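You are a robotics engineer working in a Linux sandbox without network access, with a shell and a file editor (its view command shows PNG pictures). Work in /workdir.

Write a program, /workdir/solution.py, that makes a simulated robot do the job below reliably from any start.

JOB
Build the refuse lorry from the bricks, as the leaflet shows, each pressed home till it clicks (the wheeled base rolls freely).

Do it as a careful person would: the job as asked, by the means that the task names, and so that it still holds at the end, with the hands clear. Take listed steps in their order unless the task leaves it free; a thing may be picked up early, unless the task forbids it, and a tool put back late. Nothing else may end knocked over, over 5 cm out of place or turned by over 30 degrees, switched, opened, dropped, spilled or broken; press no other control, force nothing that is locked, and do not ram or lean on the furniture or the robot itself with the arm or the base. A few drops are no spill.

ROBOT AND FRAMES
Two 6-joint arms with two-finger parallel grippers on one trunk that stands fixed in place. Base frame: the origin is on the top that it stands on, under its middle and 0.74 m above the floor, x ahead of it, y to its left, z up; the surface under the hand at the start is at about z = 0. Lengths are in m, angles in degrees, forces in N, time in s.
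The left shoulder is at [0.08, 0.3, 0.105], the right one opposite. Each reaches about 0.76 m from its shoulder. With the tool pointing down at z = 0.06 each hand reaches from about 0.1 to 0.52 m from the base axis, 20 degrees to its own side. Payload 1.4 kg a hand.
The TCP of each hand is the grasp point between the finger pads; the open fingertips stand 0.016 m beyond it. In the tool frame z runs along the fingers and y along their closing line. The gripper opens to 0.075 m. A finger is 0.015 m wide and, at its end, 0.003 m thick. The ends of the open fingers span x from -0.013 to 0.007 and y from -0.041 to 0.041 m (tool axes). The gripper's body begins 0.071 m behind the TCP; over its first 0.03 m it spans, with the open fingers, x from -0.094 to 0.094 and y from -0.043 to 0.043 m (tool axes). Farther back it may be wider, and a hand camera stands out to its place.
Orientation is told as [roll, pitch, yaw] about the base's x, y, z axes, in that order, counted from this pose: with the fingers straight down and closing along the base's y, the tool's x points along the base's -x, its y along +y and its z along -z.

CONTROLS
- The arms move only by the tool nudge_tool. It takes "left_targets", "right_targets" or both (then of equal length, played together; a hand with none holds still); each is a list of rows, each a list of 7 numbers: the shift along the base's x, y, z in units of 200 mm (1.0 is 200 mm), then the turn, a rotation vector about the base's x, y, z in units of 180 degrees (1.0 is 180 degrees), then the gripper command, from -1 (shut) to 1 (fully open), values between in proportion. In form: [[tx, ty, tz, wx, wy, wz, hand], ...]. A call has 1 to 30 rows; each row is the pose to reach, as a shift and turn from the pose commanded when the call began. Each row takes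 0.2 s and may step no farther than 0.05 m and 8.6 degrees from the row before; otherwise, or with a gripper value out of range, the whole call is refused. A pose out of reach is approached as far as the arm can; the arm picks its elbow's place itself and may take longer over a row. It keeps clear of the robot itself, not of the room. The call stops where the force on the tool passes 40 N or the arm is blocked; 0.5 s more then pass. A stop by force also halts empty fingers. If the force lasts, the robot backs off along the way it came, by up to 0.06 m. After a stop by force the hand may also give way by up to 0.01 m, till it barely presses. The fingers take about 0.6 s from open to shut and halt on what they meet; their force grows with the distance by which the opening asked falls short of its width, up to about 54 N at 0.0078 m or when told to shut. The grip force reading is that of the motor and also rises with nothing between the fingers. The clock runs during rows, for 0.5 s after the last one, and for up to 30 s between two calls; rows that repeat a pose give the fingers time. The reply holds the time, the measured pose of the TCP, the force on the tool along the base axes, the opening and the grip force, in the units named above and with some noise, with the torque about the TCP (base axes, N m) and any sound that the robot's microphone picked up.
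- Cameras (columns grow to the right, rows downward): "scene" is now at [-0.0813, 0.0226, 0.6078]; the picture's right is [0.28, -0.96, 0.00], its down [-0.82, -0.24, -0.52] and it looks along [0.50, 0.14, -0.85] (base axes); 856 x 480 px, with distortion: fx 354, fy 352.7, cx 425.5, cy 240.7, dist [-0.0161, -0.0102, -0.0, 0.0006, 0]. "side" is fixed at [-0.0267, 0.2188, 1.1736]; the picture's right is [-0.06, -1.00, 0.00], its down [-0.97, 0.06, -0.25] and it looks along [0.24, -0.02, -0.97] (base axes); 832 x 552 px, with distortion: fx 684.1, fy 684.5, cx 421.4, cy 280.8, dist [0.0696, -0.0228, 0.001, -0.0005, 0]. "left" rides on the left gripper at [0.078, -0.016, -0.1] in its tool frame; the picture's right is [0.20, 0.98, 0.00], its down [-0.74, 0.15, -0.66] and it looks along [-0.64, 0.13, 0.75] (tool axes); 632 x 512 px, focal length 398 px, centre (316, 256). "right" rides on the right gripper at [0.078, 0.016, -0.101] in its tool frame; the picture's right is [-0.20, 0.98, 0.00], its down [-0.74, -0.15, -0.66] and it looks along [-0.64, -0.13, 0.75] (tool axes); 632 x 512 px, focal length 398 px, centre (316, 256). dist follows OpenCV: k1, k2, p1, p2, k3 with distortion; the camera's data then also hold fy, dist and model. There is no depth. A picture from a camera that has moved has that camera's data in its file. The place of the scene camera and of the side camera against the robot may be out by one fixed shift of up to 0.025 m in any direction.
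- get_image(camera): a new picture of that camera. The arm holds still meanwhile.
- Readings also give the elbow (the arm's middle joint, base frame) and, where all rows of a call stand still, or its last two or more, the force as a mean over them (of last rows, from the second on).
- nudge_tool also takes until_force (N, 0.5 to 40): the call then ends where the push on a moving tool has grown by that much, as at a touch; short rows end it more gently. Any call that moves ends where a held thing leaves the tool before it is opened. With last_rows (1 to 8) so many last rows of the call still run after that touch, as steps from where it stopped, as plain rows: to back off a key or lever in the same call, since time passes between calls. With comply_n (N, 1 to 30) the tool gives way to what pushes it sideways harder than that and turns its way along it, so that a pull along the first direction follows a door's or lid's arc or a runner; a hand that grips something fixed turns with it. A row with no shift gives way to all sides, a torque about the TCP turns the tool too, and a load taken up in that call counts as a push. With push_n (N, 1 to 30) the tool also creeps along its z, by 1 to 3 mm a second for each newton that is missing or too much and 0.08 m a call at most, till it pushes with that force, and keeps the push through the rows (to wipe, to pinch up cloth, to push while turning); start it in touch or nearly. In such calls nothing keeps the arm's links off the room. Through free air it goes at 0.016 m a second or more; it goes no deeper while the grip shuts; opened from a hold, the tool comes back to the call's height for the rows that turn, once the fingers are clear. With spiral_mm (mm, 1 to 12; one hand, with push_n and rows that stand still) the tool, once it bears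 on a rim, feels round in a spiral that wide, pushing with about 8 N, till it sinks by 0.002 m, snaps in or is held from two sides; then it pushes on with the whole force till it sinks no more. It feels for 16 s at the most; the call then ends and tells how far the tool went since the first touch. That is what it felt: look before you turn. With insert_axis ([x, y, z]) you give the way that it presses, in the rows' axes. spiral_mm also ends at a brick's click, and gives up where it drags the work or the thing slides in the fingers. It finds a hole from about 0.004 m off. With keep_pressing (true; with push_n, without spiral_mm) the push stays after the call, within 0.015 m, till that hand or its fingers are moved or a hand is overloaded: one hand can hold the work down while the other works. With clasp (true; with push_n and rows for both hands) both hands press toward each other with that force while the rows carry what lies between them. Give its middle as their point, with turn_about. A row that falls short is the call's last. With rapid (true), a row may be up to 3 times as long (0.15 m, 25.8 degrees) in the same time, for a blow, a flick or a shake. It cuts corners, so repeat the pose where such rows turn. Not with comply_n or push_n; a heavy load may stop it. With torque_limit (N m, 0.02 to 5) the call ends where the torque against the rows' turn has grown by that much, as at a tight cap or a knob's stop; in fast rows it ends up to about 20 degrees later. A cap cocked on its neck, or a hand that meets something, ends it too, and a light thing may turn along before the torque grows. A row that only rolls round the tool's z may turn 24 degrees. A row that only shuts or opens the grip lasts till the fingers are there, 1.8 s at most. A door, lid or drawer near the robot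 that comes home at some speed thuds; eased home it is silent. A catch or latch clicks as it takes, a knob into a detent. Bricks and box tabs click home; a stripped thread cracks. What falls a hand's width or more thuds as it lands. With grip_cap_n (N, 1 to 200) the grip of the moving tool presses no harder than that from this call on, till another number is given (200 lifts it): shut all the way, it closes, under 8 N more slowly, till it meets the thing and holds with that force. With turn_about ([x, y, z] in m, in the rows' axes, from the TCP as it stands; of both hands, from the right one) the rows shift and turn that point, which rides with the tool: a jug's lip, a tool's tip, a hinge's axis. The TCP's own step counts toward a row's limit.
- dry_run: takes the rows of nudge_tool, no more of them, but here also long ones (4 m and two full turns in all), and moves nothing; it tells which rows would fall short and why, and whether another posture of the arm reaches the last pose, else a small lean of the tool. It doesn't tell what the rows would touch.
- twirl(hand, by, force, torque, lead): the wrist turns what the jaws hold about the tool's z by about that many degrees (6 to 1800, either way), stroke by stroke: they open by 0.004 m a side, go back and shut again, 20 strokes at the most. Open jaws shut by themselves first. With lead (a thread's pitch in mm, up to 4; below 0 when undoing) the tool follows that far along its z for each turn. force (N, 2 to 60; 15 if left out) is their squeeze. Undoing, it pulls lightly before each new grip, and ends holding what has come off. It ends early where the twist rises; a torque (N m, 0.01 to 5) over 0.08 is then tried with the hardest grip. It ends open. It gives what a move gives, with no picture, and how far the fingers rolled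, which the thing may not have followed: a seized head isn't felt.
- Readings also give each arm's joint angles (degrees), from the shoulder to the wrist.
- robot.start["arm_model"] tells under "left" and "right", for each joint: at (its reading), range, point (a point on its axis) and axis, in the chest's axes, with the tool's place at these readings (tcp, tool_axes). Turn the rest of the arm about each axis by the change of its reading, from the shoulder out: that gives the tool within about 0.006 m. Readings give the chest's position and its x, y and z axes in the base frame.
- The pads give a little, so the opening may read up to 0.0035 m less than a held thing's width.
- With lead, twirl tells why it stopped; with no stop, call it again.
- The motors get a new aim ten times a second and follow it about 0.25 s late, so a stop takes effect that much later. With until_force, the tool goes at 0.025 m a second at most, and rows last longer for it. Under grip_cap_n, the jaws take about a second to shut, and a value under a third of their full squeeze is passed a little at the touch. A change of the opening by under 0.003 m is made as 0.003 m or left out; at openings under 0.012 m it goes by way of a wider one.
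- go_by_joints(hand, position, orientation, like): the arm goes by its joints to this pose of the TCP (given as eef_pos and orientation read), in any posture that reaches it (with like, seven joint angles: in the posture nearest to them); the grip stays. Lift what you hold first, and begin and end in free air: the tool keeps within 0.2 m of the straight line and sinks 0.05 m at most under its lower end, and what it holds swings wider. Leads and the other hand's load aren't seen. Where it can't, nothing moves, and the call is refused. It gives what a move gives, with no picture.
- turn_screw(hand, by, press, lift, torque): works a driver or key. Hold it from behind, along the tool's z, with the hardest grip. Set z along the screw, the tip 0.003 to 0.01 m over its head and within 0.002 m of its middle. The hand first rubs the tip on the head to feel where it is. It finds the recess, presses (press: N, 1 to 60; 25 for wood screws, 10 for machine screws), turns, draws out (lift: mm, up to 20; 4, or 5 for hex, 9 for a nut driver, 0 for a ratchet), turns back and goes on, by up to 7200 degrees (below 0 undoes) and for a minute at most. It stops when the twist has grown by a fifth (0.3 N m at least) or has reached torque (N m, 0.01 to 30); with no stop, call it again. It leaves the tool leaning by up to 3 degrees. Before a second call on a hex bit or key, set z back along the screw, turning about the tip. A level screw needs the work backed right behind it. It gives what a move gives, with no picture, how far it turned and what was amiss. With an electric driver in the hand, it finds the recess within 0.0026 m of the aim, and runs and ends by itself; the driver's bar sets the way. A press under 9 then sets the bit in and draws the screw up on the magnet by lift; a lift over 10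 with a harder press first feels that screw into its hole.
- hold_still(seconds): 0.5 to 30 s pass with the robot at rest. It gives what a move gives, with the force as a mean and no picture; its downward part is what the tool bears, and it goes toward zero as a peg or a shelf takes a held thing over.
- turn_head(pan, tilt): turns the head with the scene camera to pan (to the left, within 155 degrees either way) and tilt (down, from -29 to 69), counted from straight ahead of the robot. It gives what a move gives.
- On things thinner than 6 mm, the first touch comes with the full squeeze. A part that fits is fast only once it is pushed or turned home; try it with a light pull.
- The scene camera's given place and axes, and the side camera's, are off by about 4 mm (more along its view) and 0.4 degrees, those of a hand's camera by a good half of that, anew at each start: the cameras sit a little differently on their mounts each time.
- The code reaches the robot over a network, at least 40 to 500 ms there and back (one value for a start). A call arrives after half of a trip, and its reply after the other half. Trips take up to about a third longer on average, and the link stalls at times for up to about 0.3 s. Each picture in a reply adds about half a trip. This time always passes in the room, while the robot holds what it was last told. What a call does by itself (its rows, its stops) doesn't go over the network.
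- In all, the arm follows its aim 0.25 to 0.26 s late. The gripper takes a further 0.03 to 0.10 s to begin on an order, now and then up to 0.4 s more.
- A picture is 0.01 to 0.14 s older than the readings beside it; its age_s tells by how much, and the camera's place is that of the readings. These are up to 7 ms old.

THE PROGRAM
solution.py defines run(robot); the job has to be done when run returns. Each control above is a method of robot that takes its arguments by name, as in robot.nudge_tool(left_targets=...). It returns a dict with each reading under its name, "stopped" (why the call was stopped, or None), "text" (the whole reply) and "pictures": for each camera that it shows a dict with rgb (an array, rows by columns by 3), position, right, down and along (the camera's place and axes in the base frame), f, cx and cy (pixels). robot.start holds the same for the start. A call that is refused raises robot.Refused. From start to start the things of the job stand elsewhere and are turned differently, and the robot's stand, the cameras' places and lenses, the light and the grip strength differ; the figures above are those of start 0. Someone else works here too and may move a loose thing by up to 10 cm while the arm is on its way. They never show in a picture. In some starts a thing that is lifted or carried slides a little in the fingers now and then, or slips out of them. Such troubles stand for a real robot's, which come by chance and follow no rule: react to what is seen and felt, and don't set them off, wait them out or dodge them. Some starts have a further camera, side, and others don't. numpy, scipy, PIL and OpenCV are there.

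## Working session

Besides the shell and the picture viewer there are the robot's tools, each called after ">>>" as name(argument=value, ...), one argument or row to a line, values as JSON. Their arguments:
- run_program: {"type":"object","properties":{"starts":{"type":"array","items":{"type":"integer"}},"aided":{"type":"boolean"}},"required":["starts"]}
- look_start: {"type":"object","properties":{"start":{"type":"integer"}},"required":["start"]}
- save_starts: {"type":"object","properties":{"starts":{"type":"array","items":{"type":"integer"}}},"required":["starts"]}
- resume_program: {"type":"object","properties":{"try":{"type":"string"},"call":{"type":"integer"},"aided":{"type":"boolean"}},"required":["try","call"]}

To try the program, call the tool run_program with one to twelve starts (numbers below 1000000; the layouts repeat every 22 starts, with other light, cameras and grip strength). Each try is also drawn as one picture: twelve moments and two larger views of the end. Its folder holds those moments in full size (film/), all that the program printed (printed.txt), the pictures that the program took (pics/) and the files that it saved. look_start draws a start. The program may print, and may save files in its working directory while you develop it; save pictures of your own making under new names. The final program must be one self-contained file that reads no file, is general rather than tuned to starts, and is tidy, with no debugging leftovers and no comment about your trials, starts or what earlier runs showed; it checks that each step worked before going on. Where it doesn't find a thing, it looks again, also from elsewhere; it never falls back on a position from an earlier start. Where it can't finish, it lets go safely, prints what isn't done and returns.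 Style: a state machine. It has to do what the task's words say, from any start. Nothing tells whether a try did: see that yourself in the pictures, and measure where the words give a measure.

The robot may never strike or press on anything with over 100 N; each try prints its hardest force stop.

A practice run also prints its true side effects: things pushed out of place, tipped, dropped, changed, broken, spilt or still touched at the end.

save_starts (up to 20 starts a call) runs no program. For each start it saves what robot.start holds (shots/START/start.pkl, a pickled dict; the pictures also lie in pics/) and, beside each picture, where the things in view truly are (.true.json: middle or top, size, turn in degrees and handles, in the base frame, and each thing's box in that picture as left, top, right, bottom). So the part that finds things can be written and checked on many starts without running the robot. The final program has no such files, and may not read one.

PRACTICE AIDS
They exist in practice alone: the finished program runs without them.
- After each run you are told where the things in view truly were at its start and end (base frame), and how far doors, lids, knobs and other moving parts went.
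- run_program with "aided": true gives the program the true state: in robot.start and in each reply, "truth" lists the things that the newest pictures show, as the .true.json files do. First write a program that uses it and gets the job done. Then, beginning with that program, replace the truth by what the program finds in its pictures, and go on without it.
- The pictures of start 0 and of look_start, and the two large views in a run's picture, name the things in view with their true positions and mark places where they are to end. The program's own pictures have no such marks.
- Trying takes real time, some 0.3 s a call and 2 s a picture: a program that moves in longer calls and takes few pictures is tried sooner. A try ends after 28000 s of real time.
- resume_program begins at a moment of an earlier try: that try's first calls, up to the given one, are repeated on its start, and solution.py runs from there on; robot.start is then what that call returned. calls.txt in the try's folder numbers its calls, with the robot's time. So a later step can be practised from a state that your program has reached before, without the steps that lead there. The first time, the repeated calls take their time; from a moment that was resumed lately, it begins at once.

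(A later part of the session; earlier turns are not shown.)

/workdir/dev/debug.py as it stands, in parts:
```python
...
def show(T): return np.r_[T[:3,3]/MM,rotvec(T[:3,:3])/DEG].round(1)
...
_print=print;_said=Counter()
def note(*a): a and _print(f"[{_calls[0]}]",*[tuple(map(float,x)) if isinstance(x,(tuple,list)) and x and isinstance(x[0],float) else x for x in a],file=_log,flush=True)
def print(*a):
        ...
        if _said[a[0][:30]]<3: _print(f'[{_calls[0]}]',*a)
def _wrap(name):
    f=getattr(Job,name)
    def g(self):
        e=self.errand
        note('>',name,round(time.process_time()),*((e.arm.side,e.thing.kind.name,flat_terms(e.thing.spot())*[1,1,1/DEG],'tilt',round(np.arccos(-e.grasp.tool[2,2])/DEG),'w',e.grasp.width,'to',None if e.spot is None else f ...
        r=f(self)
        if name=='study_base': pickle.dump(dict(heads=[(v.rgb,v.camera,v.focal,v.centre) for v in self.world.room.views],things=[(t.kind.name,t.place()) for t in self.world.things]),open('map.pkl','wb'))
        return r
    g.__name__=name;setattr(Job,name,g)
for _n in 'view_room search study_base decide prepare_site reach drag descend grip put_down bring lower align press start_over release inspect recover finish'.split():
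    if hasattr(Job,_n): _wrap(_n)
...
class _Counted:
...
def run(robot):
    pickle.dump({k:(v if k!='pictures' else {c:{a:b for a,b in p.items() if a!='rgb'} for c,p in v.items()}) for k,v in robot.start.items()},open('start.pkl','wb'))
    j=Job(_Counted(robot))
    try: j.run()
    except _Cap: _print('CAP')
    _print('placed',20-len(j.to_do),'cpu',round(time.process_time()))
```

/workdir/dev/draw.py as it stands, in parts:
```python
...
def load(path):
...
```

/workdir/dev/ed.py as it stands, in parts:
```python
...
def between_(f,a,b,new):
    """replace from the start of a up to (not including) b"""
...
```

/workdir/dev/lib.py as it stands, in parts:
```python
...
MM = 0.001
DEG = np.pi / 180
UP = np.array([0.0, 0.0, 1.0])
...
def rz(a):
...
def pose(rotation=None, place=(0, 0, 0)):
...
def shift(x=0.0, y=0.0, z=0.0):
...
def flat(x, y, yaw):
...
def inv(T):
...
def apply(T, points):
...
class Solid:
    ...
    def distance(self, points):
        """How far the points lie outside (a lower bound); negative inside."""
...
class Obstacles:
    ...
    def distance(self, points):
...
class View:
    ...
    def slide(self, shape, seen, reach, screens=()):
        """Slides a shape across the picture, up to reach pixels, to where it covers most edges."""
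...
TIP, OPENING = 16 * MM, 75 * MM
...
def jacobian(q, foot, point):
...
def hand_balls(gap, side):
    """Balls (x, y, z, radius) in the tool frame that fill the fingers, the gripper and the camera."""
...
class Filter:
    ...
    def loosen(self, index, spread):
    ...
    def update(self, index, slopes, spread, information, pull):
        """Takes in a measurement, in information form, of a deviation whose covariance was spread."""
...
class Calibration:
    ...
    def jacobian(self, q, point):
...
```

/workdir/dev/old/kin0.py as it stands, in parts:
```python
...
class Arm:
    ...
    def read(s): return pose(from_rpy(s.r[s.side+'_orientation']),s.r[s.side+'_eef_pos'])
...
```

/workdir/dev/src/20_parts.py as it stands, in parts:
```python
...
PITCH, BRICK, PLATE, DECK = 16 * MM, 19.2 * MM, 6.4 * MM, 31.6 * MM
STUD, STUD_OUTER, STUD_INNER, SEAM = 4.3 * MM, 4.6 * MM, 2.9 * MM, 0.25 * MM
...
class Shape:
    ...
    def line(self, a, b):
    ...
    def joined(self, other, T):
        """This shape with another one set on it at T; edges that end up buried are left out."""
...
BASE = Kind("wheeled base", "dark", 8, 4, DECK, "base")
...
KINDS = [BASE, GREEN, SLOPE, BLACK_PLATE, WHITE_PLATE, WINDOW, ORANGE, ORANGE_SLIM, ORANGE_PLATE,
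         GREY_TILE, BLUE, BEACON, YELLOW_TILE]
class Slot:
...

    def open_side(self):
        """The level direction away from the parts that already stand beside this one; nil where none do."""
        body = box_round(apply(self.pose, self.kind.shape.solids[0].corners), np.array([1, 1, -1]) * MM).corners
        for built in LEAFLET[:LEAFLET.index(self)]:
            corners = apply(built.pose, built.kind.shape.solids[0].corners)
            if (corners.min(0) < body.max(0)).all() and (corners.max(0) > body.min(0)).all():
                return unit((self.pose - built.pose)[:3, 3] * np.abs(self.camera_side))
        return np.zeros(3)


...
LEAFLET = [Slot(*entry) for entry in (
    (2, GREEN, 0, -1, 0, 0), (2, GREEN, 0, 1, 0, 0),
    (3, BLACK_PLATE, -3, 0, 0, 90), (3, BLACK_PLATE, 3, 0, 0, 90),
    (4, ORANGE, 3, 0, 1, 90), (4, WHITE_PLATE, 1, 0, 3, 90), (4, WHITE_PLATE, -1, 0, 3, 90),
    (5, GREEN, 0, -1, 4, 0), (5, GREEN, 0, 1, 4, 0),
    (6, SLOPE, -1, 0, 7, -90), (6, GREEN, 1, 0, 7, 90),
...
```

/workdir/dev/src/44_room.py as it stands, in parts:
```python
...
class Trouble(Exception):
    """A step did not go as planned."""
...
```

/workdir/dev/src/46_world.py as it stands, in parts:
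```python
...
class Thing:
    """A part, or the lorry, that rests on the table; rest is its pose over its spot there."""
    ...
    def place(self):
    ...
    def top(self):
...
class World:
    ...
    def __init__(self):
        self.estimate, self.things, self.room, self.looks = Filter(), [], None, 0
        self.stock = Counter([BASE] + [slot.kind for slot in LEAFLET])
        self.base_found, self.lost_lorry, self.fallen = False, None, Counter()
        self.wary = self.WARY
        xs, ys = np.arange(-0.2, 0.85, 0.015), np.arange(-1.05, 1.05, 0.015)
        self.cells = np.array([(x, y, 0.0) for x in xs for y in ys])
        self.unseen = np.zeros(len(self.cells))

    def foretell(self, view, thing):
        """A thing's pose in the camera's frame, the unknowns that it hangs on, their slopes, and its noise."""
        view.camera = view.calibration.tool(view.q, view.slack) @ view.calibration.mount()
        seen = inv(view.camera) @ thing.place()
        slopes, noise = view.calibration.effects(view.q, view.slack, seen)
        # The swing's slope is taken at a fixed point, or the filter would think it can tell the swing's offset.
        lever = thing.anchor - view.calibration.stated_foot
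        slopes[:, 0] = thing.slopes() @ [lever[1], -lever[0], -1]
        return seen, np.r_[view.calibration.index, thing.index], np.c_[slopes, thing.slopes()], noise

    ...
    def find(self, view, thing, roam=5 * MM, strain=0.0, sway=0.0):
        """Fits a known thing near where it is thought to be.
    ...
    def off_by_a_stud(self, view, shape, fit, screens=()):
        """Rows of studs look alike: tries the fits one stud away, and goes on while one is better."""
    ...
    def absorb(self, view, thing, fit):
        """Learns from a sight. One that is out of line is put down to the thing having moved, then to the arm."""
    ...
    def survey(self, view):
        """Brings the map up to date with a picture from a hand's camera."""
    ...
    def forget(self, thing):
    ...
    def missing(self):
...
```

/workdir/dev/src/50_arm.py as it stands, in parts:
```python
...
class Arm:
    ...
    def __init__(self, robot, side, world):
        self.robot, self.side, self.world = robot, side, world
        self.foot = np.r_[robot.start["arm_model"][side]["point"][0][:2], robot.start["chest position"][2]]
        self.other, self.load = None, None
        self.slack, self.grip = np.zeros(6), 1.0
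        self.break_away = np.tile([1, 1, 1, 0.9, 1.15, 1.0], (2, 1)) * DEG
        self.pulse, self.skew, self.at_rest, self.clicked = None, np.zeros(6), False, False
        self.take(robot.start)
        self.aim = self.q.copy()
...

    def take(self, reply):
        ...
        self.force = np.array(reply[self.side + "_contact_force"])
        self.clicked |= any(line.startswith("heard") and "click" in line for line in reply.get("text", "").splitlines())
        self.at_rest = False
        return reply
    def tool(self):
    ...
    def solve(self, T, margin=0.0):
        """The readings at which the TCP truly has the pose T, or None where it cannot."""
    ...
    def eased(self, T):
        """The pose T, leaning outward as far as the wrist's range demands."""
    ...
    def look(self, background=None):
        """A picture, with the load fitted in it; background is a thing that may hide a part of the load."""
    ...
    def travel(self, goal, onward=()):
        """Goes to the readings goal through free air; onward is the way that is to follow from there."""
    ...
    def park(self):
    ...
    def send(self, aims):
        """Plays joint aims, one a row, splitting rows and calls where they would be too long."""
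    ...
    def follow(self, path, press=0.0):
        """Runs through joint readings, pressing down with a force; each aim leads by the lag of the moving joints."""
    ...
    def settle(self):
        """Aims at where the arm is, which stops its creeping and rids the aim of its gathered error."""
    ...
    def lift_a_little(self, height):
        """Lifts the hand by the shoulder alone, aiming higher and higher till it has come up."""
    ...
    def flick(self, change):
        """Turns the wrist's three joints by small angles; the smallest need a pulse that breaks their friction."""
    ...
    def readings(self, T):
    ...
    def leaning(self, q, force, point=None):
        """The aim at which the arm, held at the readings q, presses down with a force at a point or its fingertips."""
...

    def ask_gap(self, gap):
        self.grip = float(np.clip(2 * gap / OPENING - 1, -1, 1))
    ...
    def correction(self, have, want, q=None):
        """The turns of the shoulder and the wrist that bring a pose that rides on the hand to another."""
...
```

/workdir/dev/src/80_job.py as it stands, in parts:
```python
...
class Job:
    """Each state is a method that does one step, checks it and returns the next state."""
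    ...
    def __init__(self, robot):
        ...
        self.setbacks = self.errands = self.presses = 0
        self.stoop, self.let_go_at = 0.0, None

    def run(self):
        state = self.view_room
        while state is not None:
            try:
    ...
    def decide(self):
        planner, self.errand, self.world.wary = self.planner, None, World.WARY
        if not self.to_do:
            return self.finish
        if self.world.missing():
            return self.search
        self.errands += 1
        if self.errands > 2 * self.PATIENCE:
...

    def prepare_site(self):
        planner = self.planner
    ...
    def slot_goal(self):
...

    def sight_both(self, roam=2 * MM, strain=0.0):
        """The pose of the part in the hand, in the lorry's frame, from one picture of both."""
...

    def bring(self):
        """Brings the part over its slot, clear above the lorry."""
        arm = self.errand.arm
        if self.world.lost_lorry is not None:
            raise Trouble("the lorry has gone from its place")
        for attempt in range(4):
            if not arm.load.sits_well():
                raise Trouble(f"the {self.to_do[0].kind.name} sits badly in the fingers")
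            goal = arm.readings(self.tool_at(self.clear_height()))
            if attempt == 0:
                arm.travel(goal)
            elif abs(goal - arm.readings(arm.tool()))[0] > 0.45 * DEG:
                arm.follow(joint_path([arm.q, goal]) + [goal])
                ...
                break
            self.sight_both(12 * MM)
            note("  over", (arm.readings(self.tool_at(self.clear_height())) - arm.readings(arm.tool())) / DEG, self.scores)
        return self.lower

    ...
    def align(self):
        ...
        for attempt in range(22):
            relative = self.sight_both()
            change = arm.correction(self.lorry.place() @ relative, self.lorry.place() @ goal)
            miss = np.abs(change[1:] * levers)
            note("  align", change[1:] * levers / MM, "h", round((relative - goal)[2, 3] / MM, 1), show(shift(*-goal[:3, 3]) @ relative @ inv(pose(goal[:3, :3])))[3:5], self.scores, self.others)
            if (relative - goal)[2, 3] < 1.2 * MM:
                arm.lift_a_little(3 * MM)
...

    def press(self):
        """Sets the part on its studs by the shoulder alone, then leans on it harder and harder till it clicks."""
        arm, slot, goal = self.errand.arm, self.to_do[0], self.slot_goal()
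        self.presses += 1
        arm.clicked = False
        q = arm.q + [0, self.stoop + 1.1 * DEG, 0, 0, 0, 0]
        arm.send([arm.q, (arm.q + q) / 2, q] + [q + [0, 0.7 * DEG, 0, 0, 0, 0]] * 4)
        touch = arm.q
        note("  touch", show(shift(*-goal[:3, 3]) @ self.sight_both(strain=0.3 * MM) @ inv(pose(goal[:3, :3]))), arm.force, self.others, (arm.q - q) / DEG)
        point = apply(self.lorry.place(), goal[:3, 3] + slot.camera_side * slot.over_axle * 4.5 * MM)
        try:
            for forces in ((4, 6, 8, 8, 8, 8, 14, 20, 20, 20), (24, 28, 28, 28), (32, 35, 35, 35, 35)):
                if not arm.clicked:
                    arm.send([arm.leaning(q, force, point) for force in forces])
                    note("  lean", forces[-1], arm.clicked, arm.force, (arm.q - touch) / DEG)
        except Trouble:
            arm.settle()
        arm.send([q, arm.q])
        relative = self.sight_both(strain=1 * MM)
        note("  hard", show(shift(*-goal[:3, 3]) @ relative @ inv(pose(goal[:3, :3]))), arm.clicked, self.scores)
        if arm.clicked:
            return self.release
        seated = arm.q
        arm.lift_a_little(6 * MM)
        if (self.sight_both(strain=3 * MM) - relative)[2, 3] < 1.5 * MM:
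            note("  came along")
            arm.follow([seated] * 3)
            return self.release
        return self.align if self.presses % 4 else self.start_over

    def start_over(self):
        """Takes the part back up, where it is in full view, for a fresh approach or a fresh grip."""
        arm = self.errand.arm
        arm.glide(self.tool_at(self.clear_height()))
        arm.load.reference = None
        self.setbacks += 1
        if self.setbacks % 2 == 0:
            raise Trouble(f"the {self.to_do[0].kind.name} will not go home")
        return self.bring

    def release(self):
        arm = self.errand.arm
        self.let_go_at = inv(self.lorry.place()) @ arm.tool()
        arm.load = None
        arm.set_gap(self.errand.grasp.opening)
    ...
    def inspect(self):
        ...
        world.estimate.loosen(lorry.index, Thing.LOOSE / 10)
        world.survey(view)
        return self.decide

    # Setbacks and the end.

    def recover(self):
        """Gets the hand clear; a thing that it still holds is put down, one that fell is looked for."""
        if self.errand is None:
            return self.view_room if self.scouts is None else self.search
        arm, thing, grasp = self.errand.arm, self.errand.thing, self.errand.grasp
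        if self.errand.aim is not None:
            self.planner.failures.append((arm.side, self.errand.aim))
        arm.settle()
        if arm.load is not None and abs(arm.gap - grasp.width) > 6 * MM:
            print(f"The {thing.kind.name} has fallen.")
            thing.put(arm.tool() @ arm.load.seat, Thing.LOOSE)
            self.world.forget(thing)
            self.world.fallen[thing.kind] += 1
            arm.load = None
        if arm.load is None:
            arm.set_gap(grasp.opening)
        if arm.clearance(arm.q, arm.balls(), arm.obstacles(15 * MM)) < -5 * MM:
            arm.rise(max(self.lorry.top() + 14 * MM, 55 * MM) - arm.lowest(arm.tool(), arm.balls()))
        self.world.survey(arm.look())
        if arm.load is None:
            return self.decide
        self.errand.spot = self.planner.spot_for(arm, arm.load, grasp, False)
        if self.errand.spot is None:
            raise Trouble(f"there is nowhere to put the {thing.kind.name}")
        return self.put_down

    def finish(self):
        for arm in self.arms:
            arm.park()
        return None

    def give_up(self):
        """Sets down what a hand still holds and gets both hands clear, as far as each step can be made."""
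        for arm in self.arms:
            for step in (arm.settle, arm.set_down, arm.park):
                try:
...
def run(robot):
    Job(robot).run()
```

```bash
cd /workdir; sed -n 76,207p dev/src/40_kinematics.py; sed -n 101,150p dev/src/10_geometry.py; sed -n 110,291p dev/src/70_plans.py
```

```text
def hand_balls(gap, side):
    """Balls (x, y, z, radius) in the tool frame that fill the fingers, the gripper and the camera."""
    out = 1 if side == "right" else -1
    balls = [(x, y, -75, 22) for x in (-72, -43, -14) for y in (-24, 24)]
    balls += [(-44, 0, -110, 34), (-44, 0, -150, 34), (-44, 0, -185, 40)]
    balls += [(20, 10 * out, -100, 12), (48, 13 * out, -100, 12), (80, 16 * out, -103, 24)]
    blade = [(14, -6, 2), (7, -10, 2.5), (-1, -16, 3), (-10, -23, 4), (-21, -30, 6), (-37, -40, 9), (-56, -68, 14)]
    for (z, far, radius), sign in itertools.product(blade, (-1, 1)):
        balls += [(x, sign * (gap / MM / 2 + radius - 0.5), z, radius) for x in np.linspace(7 - radius, far, 4)]
    return np.array(balls) * MM


def link_balls(points, axes):
    """Balls along the upper arm, the forearm and the wrist's outboard motor, given the joints' axes."""
    _, shoulder, elbow, wrist, knuckle, _ = points
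    bulge = elbow + (wrist - elbow) * 0.2 + 0.035 * UP
    centres = [shoulder + t * (elbow - shoulder) for t in (0.5, 0.75, 1.0)]
    centres += [bulge + t * (wrist - bulge) for t in (0, 0.33, 0.67, 1)]
    centres += [(wrist + knuckle) / 2 + 0.04 * axes[4], knuckle + 0.058 * axes[4]]
    return np.c_[centres, [0.045] * 3 + [0.042] * 6]


def segment_distance(points, a, b):
    along = np.clip((points - a) @ (b - a) / ((b - a) @ (b - a)), 0, 1)
    return np.linalg.norm(points - a - np.outer(along, b - a), axis=1)


class Filter:
    """A Kalman filter over the errors of both arms and the places of all things."""

    def __init__(self):
        self.mean, self.covariance = np.zeros(0), np.zeros((0, 0))

    def add(self, mean, covariance):
        index = len(self.mean) + np.arange(len(mean))
        self.mean = np.r_[self.mean, mean]
        self.covariance = block_diag(self.covariance, covariance)
        return index

    def loosen(self, index, spread):
        self.covariance[index, index] += np.square(spread)

    def spread(self, index, slopes):
        return slopes @ self.covariance[np.ix_(index, index)] @ slopes.T

    def update(self, index, slopes, spread, information, pull):
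        """Takes in a measurement, in information form, of a deviation whose covariance was spread."""
        after = np.linalg.inv(information + np.linalg.inv(spread))
        gain = self.covariance[:, index] @ slopes.T @ np.linalg.inv(spread)
        self.mean += gain @ after @ pull
        self.covariance -= gain @ (spread - after) @ gain.T
        self.covariance = (self.covariance + self.covariance.T) / 2


class Calibration:
    """How the hand and its camera truly lie for given joint readings.

    The unknowns are the joints' offsets, their sag under the arm's weight and their play, a shift and
    a lean of the whole arm, and the camera's seat. They follow from sights of things that rest on the table.
    """

    JOINTS, SHIFT, LEAN, SEAT = slice(0, 15), slice(15, 18), slice(18, 20), slice(20, 26)
    SPREAD = np.r_[np.r_[1.5, 1.5, 1.5, 3, 3, 3, 0.7, 0.5, 0.5, [0.1] * 6] * DEG,
                   [2.5 * MM] * 3, [0.6 * DEG] * 2, [2.5 * MM] * 3, [0.3 * DEG] * 3]
    EXPECTED = np.r_[np.zeros(9), -0.18 * DEG, np.zeros(9), -0.8 * DEG, np.zeros(6)]
    DRIFT = np.r_[0, [0.02 * DEG] * 5, np.zeros(20)]
    JITTER = np.array([0.1, 0.1, 0.12, 0.15, 0.12, 0.1]) * DEG
    FLOOR = np.array([0.3 * MM] * 3 + [0.15 * DEG] * 3)

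    def __init__(self, estimate, foot, mount, first):
        self.estimate, self.stated_foot, self.stated_mount = estimate, foot, mount
        # The TCP itself is read nearly right in the first pose, which ties the shift to the joints' errors.
        tie = np.eye(len(self.SPREAD))
        tcp = forward(first, foot)[:3, 3]
        tie[self.SHIFT, self.JOINTS] = -jacobian(first, foot, tcp)[:3] @ self.terms(first, 0)
        tie[self.SHIFT, self.LEAN] = -adjoint(shift(*foot - tcp))[:3, 3:5]
        self.index = estimate.add(tie @ self.EXPECTED, tie @ np.diag(self.SPREAD ** 2) @ tie.T)
        self.fingers_seen = False

    @staticmethod
    def terms(q, slack):
        """The joint errors that each of the joints' unknowns brings about."""
        sag = np.zeros((6, 3))
        sag[1:4] = np.diag([np.sin(q[1]) - 0.4, np.cos(q[1] + q[2]) - 0.9, np.sin(q[1] + q[2] + q[3])])
        return np.hstack([np.eye(6), sag, np.eye(6) * slack])

    def error(self, q, slack=0.0):
        return self.terms(q, slack) @ self.estimate.mean[self.index[self.JOINTS]]

    def stand(self):
        """How the whole arm is shifted and leans."""
        mean = self.estimate.mean[self.index]
        return shift(*self.stated_foot) @ exp6(np.r_[mean[self.SHIFT], mean[self.LEAN], 0]) @ shift(*-self.stated_foot)

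    def mount(self):
        return self.stated_mount @ exp6(self.estimate.mean[self.index[self.SEAT]])

    def chain(self, q, slack=0.0):
        points, axes, T = chain(q + self.error(q, slack), self.stated_foot)
        stand = self.stand()
        return apply(stand, points), axes @ stand[:3, :3].T, stand @ T

    def tool(self, q, slack=0.0):
        return self.chain(q, slack)[2]

    def jacobian(self, q, point):
        points, axes, _ = self.chain(q)
        return np.vstack([np.cross(axes, point - points).T, axes.T])

    def readings_for(self, T):
        q = inverse(inv(self.stand()) @ T, self.stated_foot)
        return None if q is None else q - self.error(q - self.error(q))

    def learn_seat(self, view):
        """Where the open fingers show in a picture tells how the camera sits on the hand."""
        shape, expected, index = fingertips(), inv(self.mount()), self.index[self.SEAT]
        slopes = -adjoint(inv(expected))
        spread = self.estimate.spread(index, slopes) + np.diag(self.FLOOR ** 2)
        fit = view.fit(shape, view.slide(shape, expected, 30)[1], expected, spread + np.diag(self.FLOOR ** 2))
        if fit.score > 0.8:
            self.estimate.update(index, slopes, spread, fit.information, fit.pull(expected))
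            self.fingers_seen = True

    def effects(self, q, slack, seen):
        """How the unknowns shift a pose in the camera's frame, and the covariance of what they leave out."""
        place = self.tool(q, slack) @ self.mount() @ seen
        turn = np.kron(np.eye(2), place[:3, :3].T)
        by_joints = turn @ self.jacobian(q, place[:3, 3])
        noise = by_joints @ np.diag(self.JITTER ** 2) @ by_joints.T + np.diag(self.FLOOR ** 2)
        by_stand = adjoint(inv(place) @ shift(*self.stated_foot))[:, :5]
        return -np.c_[by_joints @ self.terms(q, slack), by_stand, adjoint(inv(seen))], noise
class Solid:
    """A convex body, kept as its corners and its bounding planes."""

    def __init__(self, corners, planes=None):
        self.corners = np.asarray(corners, float)
        if planes is None:
            planes = np.unique(ConvexHull(self.corners).equations.round(6), axis=0)
        self.planes = planes

    def moved(self, T):
        normals = self.planes[:, :3] @ T[:3, :3].T
        return Solid(apply(T, self.corners), np.c_[normals, self.planes[:, 3] - normals @ T[:3, 3]])

    def distance(self, points):
        """How far the points lie outside (a lower bound); negative inside."""
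        return (points @ self.planes[:, :3].T + self.planes[:, 3]).max(-1)

    def hides(self, points, eye, grow):
        room = grow - (points @ self.planes[:, :3].T + self.planes[:, 3])
        rate = (eye - points) @ self.planes[:, :3].T
        t = room / np.where(np.abs(rate) < 1e-12, 1e-12, rate)
        return np.where(rate < 0, t, 0).max(1) < np.where(rate >= 0, t, 1).min(1)


def box(low, high):
    corners = np.array(list(itertools.product(*zip(low, high))), float)
    return Solid(corners, np.c_[np.r_[np.eye(3), -np.eye(3)], np.r_[np.negative(high), low]])


def box_round(points, margin=0.0):
    return box(np.min(points, axis=0) - margin, np.max(points, axis=0) + margin)


class Obstacles:
    """Solids with six planes at most, each with a margin, against which balls are tested all at once."""

    def __init__(self, *groups):
        self.planes = np.array([np.resize(solid.planes, (6, 4)) - [0, 0, 0, margin]
                                for solids, margin in groups for solid in solids])

    def distances(self, points):
        return (self.planes[..., :3] @ points.T + self.planes[..., 3:]).max(1)

    def distance(self, points):
        return self.distances(points).min(0)

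    def clearances(self, balls):
        """The room that the balls have from each solid."""
        return (self.distances(balls[:, :3]) - balls[:, 3]).min(1)

        obstacles = arm.obstacles(margin, [thing])
        for grasp in candidates:
            T = spot @ grasp.tool
            if not self.failed_before(arm, T) and arm.hover_for(
                    T, rise_over(thing, grasp), arm.balls(grasp.opening), obstacles) is not None:
                yield grasp

    @staticmethod
    def put_pose(arm, load, grasp, spot):
        """The tool's pose that rests a load at a spot or, where the fingertips stick out below it, just over it."""
        T = spot @ grasp.rest @ inv(load.seat)
        return shift(z=max(-arm.lowest(T, hand_balls(grasp.opening, arm.side)), 0)) @ T

    def can_put(self, arm, load, grasp, spot, obstacles):
        T = self.put_pose(arm, load, grasp, spot)
        return not self.failed_before(arm, T) and arm.hover_for(
            T, rise_over(load.thing, grasp), arm.balls(grasp.opening, load), obstacles) is not None

    def free_spots(self, arm, thing, for_builder):
        """Spots on the table with room round them, those that suit the arms best first."""
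        cells = self.world.cells[self.world.room.is_open(self.world.cells, 50 * MM)]
        others = [solid for other in self.world.things if other is not thing for solid in other.bulk()]
        lorry = box((-0.064, -0.047, 0), (0.064, 0.047, 0.1)).moved(self.site)
        room = Obstacles((others, 0), ([lorry], self.ELBOW_ROOM)).distance(cells + 3 * MM * UP)
        room -= np.hypot(thing.kind.length, thing.kind.width) / 2
        reaches = [np.linalg.norm((cells - user.foot)[:, :2], axis=1) for user in (arm, self.builder)]
        cost = np.abs(reaches[0] - 0.32) + np.abs(reaches[1] - 0.32) * (2 if for_builder else 0.3)
        cost += 3 * np.maximum(0.03 - room, 0) + 0.2 * np.linalg.norm(cells - thing.middle(), axis=1)
        cost += np.maximum(0.18 - np.linalg.norm(cells - self.site[:3, 3], axis=1), 0)
        allowed = (room > 4 * MM) & (reaches[0] > 0.2) & (reaches[0] < 0.6)
        if for_builder:
            allowed &= (reaches[1] > 0.2) & (reaches[1] < 0.44)
        chosen = []
        for cell in cells[allowed][np.argsort(cost[allowed])]:
            if len(chosen) < 25 and all(np.linalg.norm(cell - other) > 25 * MM for other in chosen):
                chosen.append(cell)
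        return chosen

    def spot_for(self, arm, load, grasp, for_builder):
        """Where an arm can put a load down; if it is for the builder, so that he can take it on from there."""
        obstacles, wanted = arm.obstacles(8 * MM, [load.thing]), next_grasps(load.thing)[:12] if for_builder else []
        heading = bearing((grasp.rest @ inv(load.seat))[:3, 1])
        for cell in self.free_spots(arm, load.thing, for_builder):
            for twist in (0, -30, 30, -60, 60, -90, 90):
                spot = flat(*cell[:2], bearing(cell - arm.foot) + (90 + twist) * DEG - heading)
                if self.can_put(arm, load, grasp, spot, obstacles) and (
                        not for_builder or any(self.usable(self.builder, load.thing, wanted, spot, 8 * MM))):
                    return spot
        return None

    def arms_for(self, thing):
        return sorted((self.builder, self.builder.other), key=lambda arm: np.linalg.norm(thing.middle() - arm.foot))

    def carry(self, thing, arms, candidates, for_builder):
        """An errand that brings a thing to a free spot."""
        for arm in arms:
            for grasp in itertools.islice(self.usable(arm, thing, candidates), 4):
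                spot = self.spot_for(arm, Load(thing, inv(grasp.tool) @ thing.rest), grasp, for_builder)
                if spot is not None:
                    return Errand(arm, thing, grasp, spot)
        return None

    def first_errand(self, things, *choices):
        """The first errand that one of these ways finds for one of these things: at ease, or else in cramped room."""
        for ways in choices:
            for wary, way, thing in itertools.product((World.WARY, 0.0), ways, things):
                self.world.wary = wary
                errand = way(thing)
                if errand is not None:
                    return errand
        return None

    def fetch(self, kind):
        """The next errand on the way to having a part of this kind in the builder's hand."""
        things = sorted((thing for thing in self.world.things if thing.kind is kind),
                        key=lambda thing: np.linalg.norm(thing.middle() - self.site[:3, 3]))
        errand = self.first_errand(things, (self.pick, self.ferry), (self.put_aside,), (self.drag,), (self.make_room,))
        if errand is None:
            self.failures.clear()
            raise Trouble(f"no hand can get at the {kind.name}")
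        return errand

    def pick(self, thing):
        if not thing.upright():
            return self.carry(thing, [self.builder], next_grasps(thing), False)
        return next((Errand(self.builder, thing, grasp) for grasp in self.usable(self.builder, thing, next_grasps(thing))), None)

    def ferry(self, thing):
        return self.carry(thing, self.arms_for(thing), grasps(thing), True)

    def put_aside(self, thing):
        return self.carry(thing, self.arms_for(thing), grasps(thing), False)

    def drag(self, thing):
        """An errand that draws a thing, which is too far or too hemmed in to be gripped, toward the open table."""
        room, here = self.world.room, thing.spot()
        fixed = Obstacles((room.fixtures + room.plates + room.mast, 0))
        loose = Obstacles(([solid for other in self.world.things if other is not thing for solid in other.bulk()], 0))

        def ease(point):
            reach = min(np.linalg.norm((point - foot)[:2]) for foot in room.feet)
            return min(fixed.distance(point[None] + 5 * MM * UP)[0], 0.15) - 2 * max(reach - 0.5, 0)

        def is_free(way):
            body = apply(thing.place(), thing.shape.points[::8]) * [1, 1, 0] + 3 * MM * UP
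            rooms = [np.minimum(fixed.distance(body + way * share), loose.distance(body + way * share)).min()
                     for share in np.linspace(0, 1, 6)]
            return min(rooms[1:]) > min(rooms[0] - 1 * MM, 8 * MM) and room.on_table(body + way).all()

        # A tall, slim part would topple if it were drawn broadside.
        slim = thing.upright() and thing.kind.width < thing.kind.height
        turns = (-12, 0, 12, 168, 180, 192) if slim else range(0, 360, 20)
        ways = [here[:3, :3] @ rz(turn * DEG) @ [length, 0, 0] for turn in turns for length in (0.04, 0.08)]
        ways = [way for way in sorted(ways, key=lambda way: -ease(here[:3, 3] + way))
                if ease(here[:3, 3] + way) > ease(here[:3, 3]) + 8 * MM and is_free(way)]
        for arm in self.arms_for(thing):
            candidates = list(itertools.islice(self.usable(arm, thing, touches(thing, arm)), 20))
            for way in ways:
                halfway = self.usable(arm, thing, candidates, shift(*way / 2) @ here)
                for grasp in self.usable(arm, thing, halfway, shift(*way) @ here):
                    return Errand(arm, thing, grasp, shift(*way) @ here)
        return None

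    def make_room(self, thing):
        """An errand that takes away one of a thing's neighbours."""
        others = [(np.linalg.norm(other.middle() - thing.middle()), other) for other in self.world.things
                  if other is not thing and other.kind is not BASE]
        errands = (self.put_aside(other) for distance, other in sorted(others, key=lambda pair: pair[0]) if distance < 0.12)
        return next((errand for errand in errands if errand is not None), None)

    # The building site.

    def facing(self, spot):
        """How far a lorry at this spot is from standing broadside to the builder."""
        return wrap(flat_terms(spot)[2] - bearing(spot[:3, 3] - self.builder.foot) + np.pi / 2)

    def serves(self, spot, slots, margin):
        """Whether the builder can bring the parts to these slots of a lorry at this spot."""
        arm, room = self.builder, self.world.room
        obstacles = Obstacles((room.fixtures, room.doubt + margin), (room.mast, 20 * MM + margin))
        balls = arm.balls(OPENING)
        for slot in slots:
            seat = inv(pose(rz(np.pi / 2) @ DOWN, (0, 0, 8 * MM + TIP)))
            for turn in (0, np.pi) if slot.kind is SLOPE else (0,):
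                T = spot @ slot.pose_for(seat) @ flat(0, 0, turn) @ inv(seat)
                high = arm.eased(shift(z=max(15 * MM, (0.145 if slot.step > 7 else 0.1) - T[2, 3])) @ T)
                for q in (arm.solve(T), arm.solve(shift(z=10 * MM) @ T, 1.5 * DEG + margin * 4), arm.solve(high)):
                    if q is None or arm.clearance(q, balls, obstacles, 0) < 15 * MM + margin:
                        return False
        return True

    def in_the_way(self, spot):
        ground = box((-0.064, -0.047, -1), (0.064, 0.047, 1)).moved(spot)
        return [thing for thing in self.world.things if thing.kind is not BASE
                and ground.distance(thing.bulk()[0].corners).min() < self.ELBOW_ROOM]

    def choose_site(self, lorry, slots):
        """The spot where the lorry is best built: broadside to the builder, with few things to clear away."""
        foot, here = self.builder.foot, lorry.spot()
        spots = [flat(*(foot + rz(swing * DEG) @ [reach, 0, 0])[:2], (swing - 90 + askew) * DEG)
                 for swing in range(-90, 91, 6) for reach in (0.28, 0.3, 0.32, 0.34) for askew in (0, -12, 12)]
        corners = BASE.shape.corners()
        spots = [spot for spot in spots if self.world.room.is_open(apply(spot, corners), 30 * MM).all()]

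        def cost(spot):
            return (len(self.in_the_way(spot)) + abs(self.facing(spot)) + 10 * abs(np.linalg.norm((spot[:3, 3] - foot)[:2]) - 0.31)
                    + 2 * np.linalg.norm(spot[:3, 3] - here[:3, 3]) + 8 * max(0.2 - abs(spot[1, 3]), 0))

        ranked = sorted([(cost(spot) + 1, spot) for spot in spots]
                        + [(cost(here), here)] * bool(abs(self.facing(here)) < 20 * DEG), key=lambda pair: pair[0])
        for margin, (_, spot) in itertools.product((10 * MM, 3 * MM, -3 * MM), ranked):
            if self.serves(spot, slots, margin) and (spot is here or self.shift_lorry(lorry, spot) is not None):
                return spot
        raise Trouble("there is no place to build the lorry")

    def shift_lorry(self, lorry, spot):
        obstacles = self.builder.obstacles(5 * MM, [lorry] + self.in_the_way(spot))
        turns = (0, np.pi) if lorry.shape is BASE.shape else (0,)
        for grasp, turn in itertools.product(itertools.islice(self.usable(self.builder, lorry, grasps(lorry)), 6), turns):
            if self.can_put(self.builder, Load(lorry, inv(grasp.tool)), grasp, spot @ flat(0, 0, turn), obstacles):
                return Errand(self.builder, lorry, grasp, spot @ flat(0, 0, turn))
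        return None
```

```bash
cd /workdir; cp -r dev/src dev/src_034; cat > /tmp/ed1.py <<'E'
import sys;sys.path.insert(0,'dev');from ed import *
sub('20_parts.py','''    def open_side(self):''','''    def thumb_poses(self):
        """Two poses of the shut hand, in the lorry's frame, that bear on opposite corners of the part's top."""
        kind, side = self.kind, self.camera_side
        middle = apply(self.pose, (kind.height + STUD * (kind.form != "tile")) * UP)
        corner = self.pose[:3, 0] * (kind.length - PITCH) / 2
        if self.over_axle:
            middle[0] = np.sign(middle[0]) * 47 * MM
        elif kind.form == "slope":
            middle += side * 5 * MM
        elif kind.width < 20 * MM:
            middle -= side * 3 * MM
        else:
            corner += side * PITCH / 2
        return [pose(np.c_[side, np.cross(side, UP), -UP], middle + way * corner + TIP * UP) for way in (1, -1)]

    def open_side(self):''')
sub('46_world.py','''        self.wary = self.WARY
''','''        self.wary = self.WARY
        self.clicks = 0
''')
sub('46_world.py','''    def foretell(self, view, thing):''','''    def listen(self, reply):
        """Counts the parts that are home: each clicks as it gets there, and pops if it comes up again."""
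        heard = " ".join(line for line in reply.get("text", "").splitlines() if line.startswith("heard"))
        self.clicks += heard.count("click") - heard.count("pop")

    def foretell(self, view, thing):''')
sub('50_arm.py','self.pulse, self.skew, self.at_rest, self.clicked = None, np.zeros(6), False, False','self.pulse, self.skew, self.at_rest = None, np.zeros(6), False')
sub('50_arm.py','''        self.clicked |= any(line.startswith("heard") and "click" in line for line in reply.get("text", "").splitlines())
''','''        self.world.listen(reply)
''')
sub('50_arm.py','''    def ask_gap(self, gap):''','''    def touch_down(self, stoop):
        """Lets the hand down by the shoulder alone till it bears lightly. Returns the readings to lean from."""
        q = self.q + [0, stoop + 1.1 * DEG, 0, 0, 0, 0]
        self.send([self.q, (self.q + q) / 2, q] + [q + [0, 0.7 * DEG, 0, 0, 0, 0]] * 4)
        return q

    def rocking(self, point):
        """The turns of the joints that tip the hand outward about a point, for each radian."""
        return np.linalg.solve(self.calibration.jacobian(self.q, point), np.r_[0, 0, 0, -rz(self.q[0])[:, 1]])

    def bear_down(self, q, point, force, tip=0.0):
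        """Leans on a point till the force is read, tipping the hand outward meanwhile. Returns the last aim."""
        asked, turn = 4.0, self.rocking(point) * tip
        more = force - 8 - asked
        for _ in range(4):
            ramp = np.r_[np.linspace(asked, asked + more, int(more / 4) + 2)[1:], [asked + more] * 2]
            self.send([self.leaning(q, push, point) + turn * min(push / 28, 1) for push in ramp])
            asked, more = asked + more, min(force - self.force[2], force + 10 - asked - more)
            note("  lean", round(asked), self.world.clicks, self.force, (self.q - q) / DEG)
            if more < 2:
                break
        return self.aim

    def ask_gap(self, gap):''')
J='80_job.py'
sub(J,'''        self.stoop, self.let_go_at = 0.0, None

    def run(self):
        state = self.view_room
''','''        self.stoop, self.spots, self.excused = 0.0, [], 0

    def run(self, state):
''')
sub(J,'''    Job(robot).run()''','''    job = Job(robot)
    job.run(job.view_room)''')
between_(J,'    def sight_both(self','    def bring(self):','''    def sight_lorry(self, roam=2 * MM, strain=0.0):
        """A picture and the lorry's fit in it; strain allows for an arm that bends under load."""
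        arm, world, lorry = self.planner.builder, self.world, self.lorry
        view = arm.look(lorry)
        fit = world.find(view, lorry, roam, strain, 0.7 * DEG)
        if roam > 5 * MM:
            fit = world.off_by_a_stud(view, lorry.shape, fit)
            if fit.score < 0.53:
                world.forget(lorry)
                raise Trouble(f"the lorry is not where it was {fit.score}")
        if not strain and fit.score > 0.45:
            world.estimate.loosen(lorry.index, Thing.LOOSE / 50)
            world.absorb(view, lorry, fit)
        self.scores = round(fit.score, 2), round(fit.share, 2), *((round(view.load.score, 2), round(view.load.share, 2)) if arm.load else ())
        return view, fit

''')
sub(J,'''            self.sight_both(12 * MM)''','''            self.sight_lorry(12 * MM)''')
between_(J,'''            relative = self.sight_both()
''','''            change = arm.correction''','''            view, fit = self.sight_lorry()
            if fit.score < 0.45:
                break
            relative = inv(fit.seen) @ view.load.seen
''')
sub(J,', self.scores, self.others)\n            if (relative',', self.scores)\n            if (relative')
between_(J,'    def press(self):','    def start_over(self):','''    def press(self):
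        """Sets the part on its studs, leans on it, and makes sure by ear or by eye that it has gone down."""
        arm, slot, goal = self.errand.arm, self.to_do[0], self.slot_goal()
        self.presses += 1

        def height():
            view, fit = self.sight_lorry(strain=1 * MM)
            note("  at", show(shift(*-goal[:3, 3]) @ inv(fit.seen) @ view.load.seen @ inv(pose(goal[:3, :3]))), self.scores)
            return (inv(fit.seen) @ view.load.seen)[2, 3]

        q = arm.touch_down(self.stoop)
        before = height()
        point = apply(self.lorry.place(), goal[:3, 3] + slot.camera_side * slot.over_axle * 2.5 * MM)
        try:
            aim = arm.bear_down(q, point, 33, 1.2 * DEG)
            if self.unheard() >= 0 and before - height() > 1.5 * MM:
                for tip in (1, -1.2, 0):
                    arm.send([aim + arm.rocking(point) * tip * DEG] * 4)
                    note("  rock", tip, self.world.clicks, (arm.q - q) / DEG)
                    if self.unheard() < 0:
                        break
        except Trouble:
            arm.settle()
        arm.send([q, arm.q])
        if self.unheard() < 0 or before - height() > 2 * MM:
            return self.release
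        return self.try_lifting

    def unheard(self):
        """How many more parts are built in than have clicked."""
        return len(LEAFLET) - len(self.to_do) - self.world.clicks

    def try_lifting(self):
        """Lifts a part that may not have gone in; if the lorry comes along, it is fast after all."""
        arm, pressed = self.errand.arm, self.errand.arm.q
        arm.lift_a_little(6 * MM)
        view, staying = self.sight_lorry(strain=0.3 * MM)
        seen = view.load.seen @ inv(self.slot_goal())
        spread = np.diag(np.square([1 * MM] * 3 + [1 * DEG] * 3))
        hanging = view.fit(self.lorry.shape, view.slide(self.lorry.shape, seen, 6)[1], seen, spread)
        rise = (inv(max(staying, hanging, key=lambda fit: fit.score).seen) @ seen)[2, 3]
        note("  lifted", round(staying.score, 2), round(hanging.score, 2), round(rise / MM, 1))
        if rise < 2.5 * MM:
            arm.follow([pressed] * 3)
            return self.release
        return self.align if self.presses % 4 else self.start_over

''')
sub(J,'''        self.let_go_at = inv(self.lorry.place()) @ arm.tool()
''','')
sub(J,'''        world.survey(view)
        return self.decide

''','''        world.survey(view)
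        self.spots = slot.thumb_poses()
        return self.decide

    def open_spots(self):
        """The spots at which the shut fingers can get at the parts built so far, the latest first."""
        lorry, balls = self.lorry.shape, self.planner.builder.balls(0.0)
        spots = [spot for slot in LEAFLET[:len(LEAFLET) - len(self.to_do)][::-1] for spot in slot.thumb_poses()]
        return [spot for spot in spots if all(
            (solid.distance(apply(shift(z=5 * MM) @ spot, balls[:, :3])) > balls[:, 3] + 2.5 * MM).all() for solid in lorry.solids)]

    def tamp(self):
        """Presses a spot of the lorry's top with the shut fingertips, which lays the parts under it flat."""
        arm, lorry, spot = self.planner.builder, self.lorry, self.spots.pop(0)

        def tool_at(height):
            return arm.eased(lorry.place() @ shift(z=height) @ spot)

        clear = lorry.top() + TIP + 12 * MM - spot[2, 3]
        arm.other.park()
        arm.ask_gap(0)
        arm.travel(arm.readings(tool_at(clear)))
        self.sight_lorry(8 * MM)
        arm.follow(arm.line(arm.tool(), tool_at(clear), 0.01) + arm.line(tool_at(clear), tool_at(7 * MM), 0.008))
        arm.settle()
        for _ in range(4):
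            change = arm.correction(arm.tool() @ shift(z=TIP), tool_at(0) @ shift(z=TIP))
            if np.abs(change[1:3] * [0.25, 0.18]).max() < 1.2 * MM:
                break
            arm.flick(change[1:] * [1, 1, 0])
        note("  tamp", (spot[:3, 3] / MM).round(), show(inv(lorry.place() @ spot) @ arm.tool()), self.scores, self.unheard())
        try:
            arm.bear_down(arm.touch_down(change[0]), apply(tool_at(0), TIP * UP), 32)
        finally:
            note("  tamped", show(inv(lorry.place() @ spot) @ arm.tool()), self.unheard())
            arm.send([arm.q] * 2)
            arm.rise(clear)
        return self.decide

''')
sub(J,'''        if not self.to_do:
            return self.finish
        if self.world.missing():
            return self.search
''','''        if self.world.lost_lorry is not None:
            return self.search
        if self.site_ready and self.spots_to_tamp():
            return self.tamp
        if not self.to_do:
            return self.finish
        if self.world.missing():
            return self.search
''')
sub(J,'''    def prepare_site(self):''','''    def spots_to_tamp(self):
        """A new part is tamped at two spots. While a click is lacking, the open spots are tamped in turn, once."""
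        if self.round and self.unheard() <= self.excused:
            self.spots = []
        if not self.spots:
            self.excused = max(self.unheard() if self.round else min(self.excused, self.unheard()), 0)
            self.round = self.unheard() > self.excused
            self.spots = self.open_spots() if self.round else []
        return self.spots

    def prepare_site(self):''')
sub(J,'self.stoop, self.spots, self.excused = 0.0, [], 0','self.stoop, self.spots, self.round, self.excused = 0.0, [], False, 0')
s=open('dev/debug.py').read()
s=s.replace("start_over release","start_over try_lifting tamp release")
s=s.replace("        r=f(self)\n","        if name in SAVE: _save(self,name)\n        r=f(self)\n")
s=s.replace("def _wrap(name):",'''SAVE=('bring','inspect','recover')
RESUME=None
_fixed={id(x):i for i,x in enumerate(KINDS+LEAFLET+[k.shape for k in KINDS])}
class _P(pickle.Pickler):
    def persistent_id(s,o): return 'robot' if isinstance(o,_Counted) else _fixed.get(id(o))
    def reducer_override(s,o):
        if isinstance(o,type) and globals().get(o.__name__) is o and o.__module__==Job.__module__: return (str.__class__.__call__,(_Name,o.__name__)) if 0 else NotImplemented
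        return NotImplemented
def _save(j,name):
    views=j.world.room.views if j.world.room else None
    try:
        if views: j.world.room.views=[]
        with open(f'state_{_calls[0]}.pkl','wb') as f: _P(f).dump((name,j))
    except Exception as e: note('save failed',repr(e))
    finally:
        if views: j.world.room.views=views
def _load(path,robot):
    fixed=KINDS+LEAFLET+[k.shape for k in KINDS]
    class U(pickle.Unpickler):
        def persistent_load(s,p): return robot if p=='robot' else fixed[p]
        def find_class(s,m,n): return globals()[n] if isinstance(globals().get(n),type) and globals()[n].__module__==Job.__module__ else super().find_class(m,n)
    return U(open(path,'rb')).load()
def _wrap(name):''')
s=s.replace('''    def reducer_override(s,o):
        if isinstance(o,type) and globals().get(o.__name__) is o and o.__module__==Job.__module__: return (str.__class__.__call__,(_Name,o.__name__)) if 0 else NotImplemented
        return NotImplemented
''','')
s=s.replace('''    pickle.dump({k:(v if k!='pictures\'''','''    import sys,types
    if Job.__module__ not in sys.modules or getattr(sys.modules[Job.__module__],'Job',None) is not Job:
        m=types.ModuleType('lorry_mod');m.__dict__.update(globals());sys.modules['lorry_mod']=m
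        for c in [c for c in globals().values() if isinstance(c,type) and c.__module__==Job.__module__]: c.__module__='lorry_mod'
    if RESUME:
        name,j=_load('/workdir/runs/%s/state_%d.pkl'%RESUME,_Counted(robot));_calls[:]=RESUME[1],RESUME[1]
        return _go(j,name)
    pickle.dump({k:(v if k!='pictures\'''')
s=s.replace('''    j=Job(_Counted(robot))
    try: j.run()
    except _Cap: _print('CAP')
    _print('placed',20-len(j.to_do),'cpu',round(time.process_time()))''','''    _go(Job(_Counted(robot)),'view_room')
def _go(j,name):
    try: j.run(getattr(j,name))
    except _Cap: _print('CAP')
    _print('placed',20-len(j.to_do),'clicks',j.world.clicks,'calls',_calls[0],'cpu',round(time.process_time()))''')
s=s.replace(">220:",">300:")
open('dev/debug.py','w').write(s)
E
python3 /tmp/ed1.py; grep -n "views" dev/src/44_room.py; python3 dev/build.py dev/debug.py; cat > /tmp/t1.py <<'E'
import sys;sys.path.insert(0,'/workdir/dev');from lib import *
np.set_printoptions(precision=1,suppress=True,linewidth=200)
balls=hand_balls(0.0,'left');shape=BASE.shape
for k,slot in enumerate(LEAFLET):
    shape=shape.joined(slot.kind.shape,slot.pose)
    ok=[(i,j) for i in range(k,-1,-1) for j,spot in enumerate(LEAFLET[i].thumb_poses()) if all((s.distance(apply(shift(z=5*MM)@spot,balls[:,:3]))>balls[:,3]+2.5*MM).all() for s in shape.solids)]
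    print(k,slot.kind.name,[p[:3,3]/MM for p in slot.thumb_poses()],' '.join('%d%s'%(i,'ab'[j]) for i,j in ok))
E
python3 /tmp/t1.py
```

```text
16:    def __init__(self, views, feet):
17:        self.views, self.feet = views, feet
25:        return np.any([view.sample(view.colours["table"], points) for view in self.views], axis=0)
88:        for view, colour in itertools.product(self.views, {thing.kind.colour for thing in bright}):
92:        for view in self.views:
0 green 2x4 brick [array([ 24. , -24. ,  71.1]), array([-24. ,  -8. ,  71.1])] 0a 0b
1 green 2x4 brick [array([24. ,  8. , 71.1]), array([-24. ,  24. ,  71.1])] 1a 1b 0a 0b
2 black plate [array([-47. ,  24. ,  58.3]), array([-47. , -24. ,  58.3])] 2a 2b 1a 1b 0a 0b
3 black plate [array([47. , 24. , 58.3]), array([ 47. , -24. ,  58.3])] 3a 3b 2a 2b 1a 1b 0a 0b
4 orange 2x4 brick [array([47. , 24. , 77.5]), array([ 47. , -24. ,  77.5])] 4a 4b 2a 2b 1a 1b 0a 0b
5 white plate [array([ 8. , 24. , 77.5]), array([ 24. , -24. ,  77.5])] 5a 5b 4a 4b 2a 2b 1a 1b 0a 0b
6 white plate [array([-8. , 24. , 77.5]), array([-24. , -24. ,  77.5])] 6a 6b 5a 5b 4a 4b 2a 2b 1a 1b 0a 0b
7 green 2x4 brick [array([ 24. , -24. ,  96.7]), array([-24. ,  -8. ,  96.7])] 7a 7b 6a 5a 4a 4b 2a 2b 1b
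8 green 2x4 brick [array([24. ,  8. , 96.7]), array([-24. ,  24. ,  96.7])] 8a 8b 7a 7b 4a 4b 2a 2b
9 green sloped brick [array([-11. , -24. , 115.9]), array([-11. ,  24. , 115.9])] 9a 9b 8a 7a 4a 4b 2a 2b
10 green 2x4 brick [array([  8. ,  24. , 115.9]), array([ 24. , -24. , 115.9])] 10a 10b 9a 9b 4a 4b 2a 2b
11 orange 1x4 brick [array([43. , 24. , 96.7]), array([ 43. , -24. ,  96.7])] 11a 11b 10a 10b 9a 9b 2a 2b
12 orange 1x4 brick [array([ 43. ,  24. , 115.9]), array([ 43. , -24. , 115.9])] 12a 12b 10a 10b 9a 9b 2a 2b
13 window frame [array([ 47. ,  24. , 115.9]), array([ 47. , -24. , 115.9])] 13a 13b 12a 12b 10a 10b 9a 9b 2a 2b
14 grey tile [array([  8.,  24., 118.]), array([ 24., -24., 118.])] 14a 14b 13a 13b 12a 12b 10a 10b 9a 9b 2a 2b
15 orange plate [array([ 47. ,  24. , 122.3]), array([ 47. , -24. , 122.3])] 15a 15b 14a 14b 13a 13b 12a 12b 10a 10b 9a 9b 2a 2b
16 blue 2x2 brick [array([-47. ,   8. ,  77.5]), array([-47. ,  -8. ,  77.5])] 16a 16b 15a 15b 14a 14b 13a 13b 12a 12b 10a 10b 9a 9b 2a 2b
17 blue 2x2 brick [array([-47. ,   8. ,  96.7]), array([-47. ,  -8. ,  96.7])] 17a 17b 15a 15b 14a 14b 13a 13b 12a 12b 10a 10b 9a 9b
18 yellow tile [array([-47. ,   8. ,  98.8]), array([-47. ,  -8. ,  98.8])] 18a 18b 17a 17b 15a 15b 14a 14b 13a 13b 12a 12b 10a 10b 9a 9b
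19 yellow round brick [array([ 47. ,   8. , 141.5]), array([ 47. ,  -8. , 141.5])] 19a 19b 18a 18b 17a 17b 15a 15b 14a 14b 13a 13b 12a 12b 10a 10b 9a 9b
```

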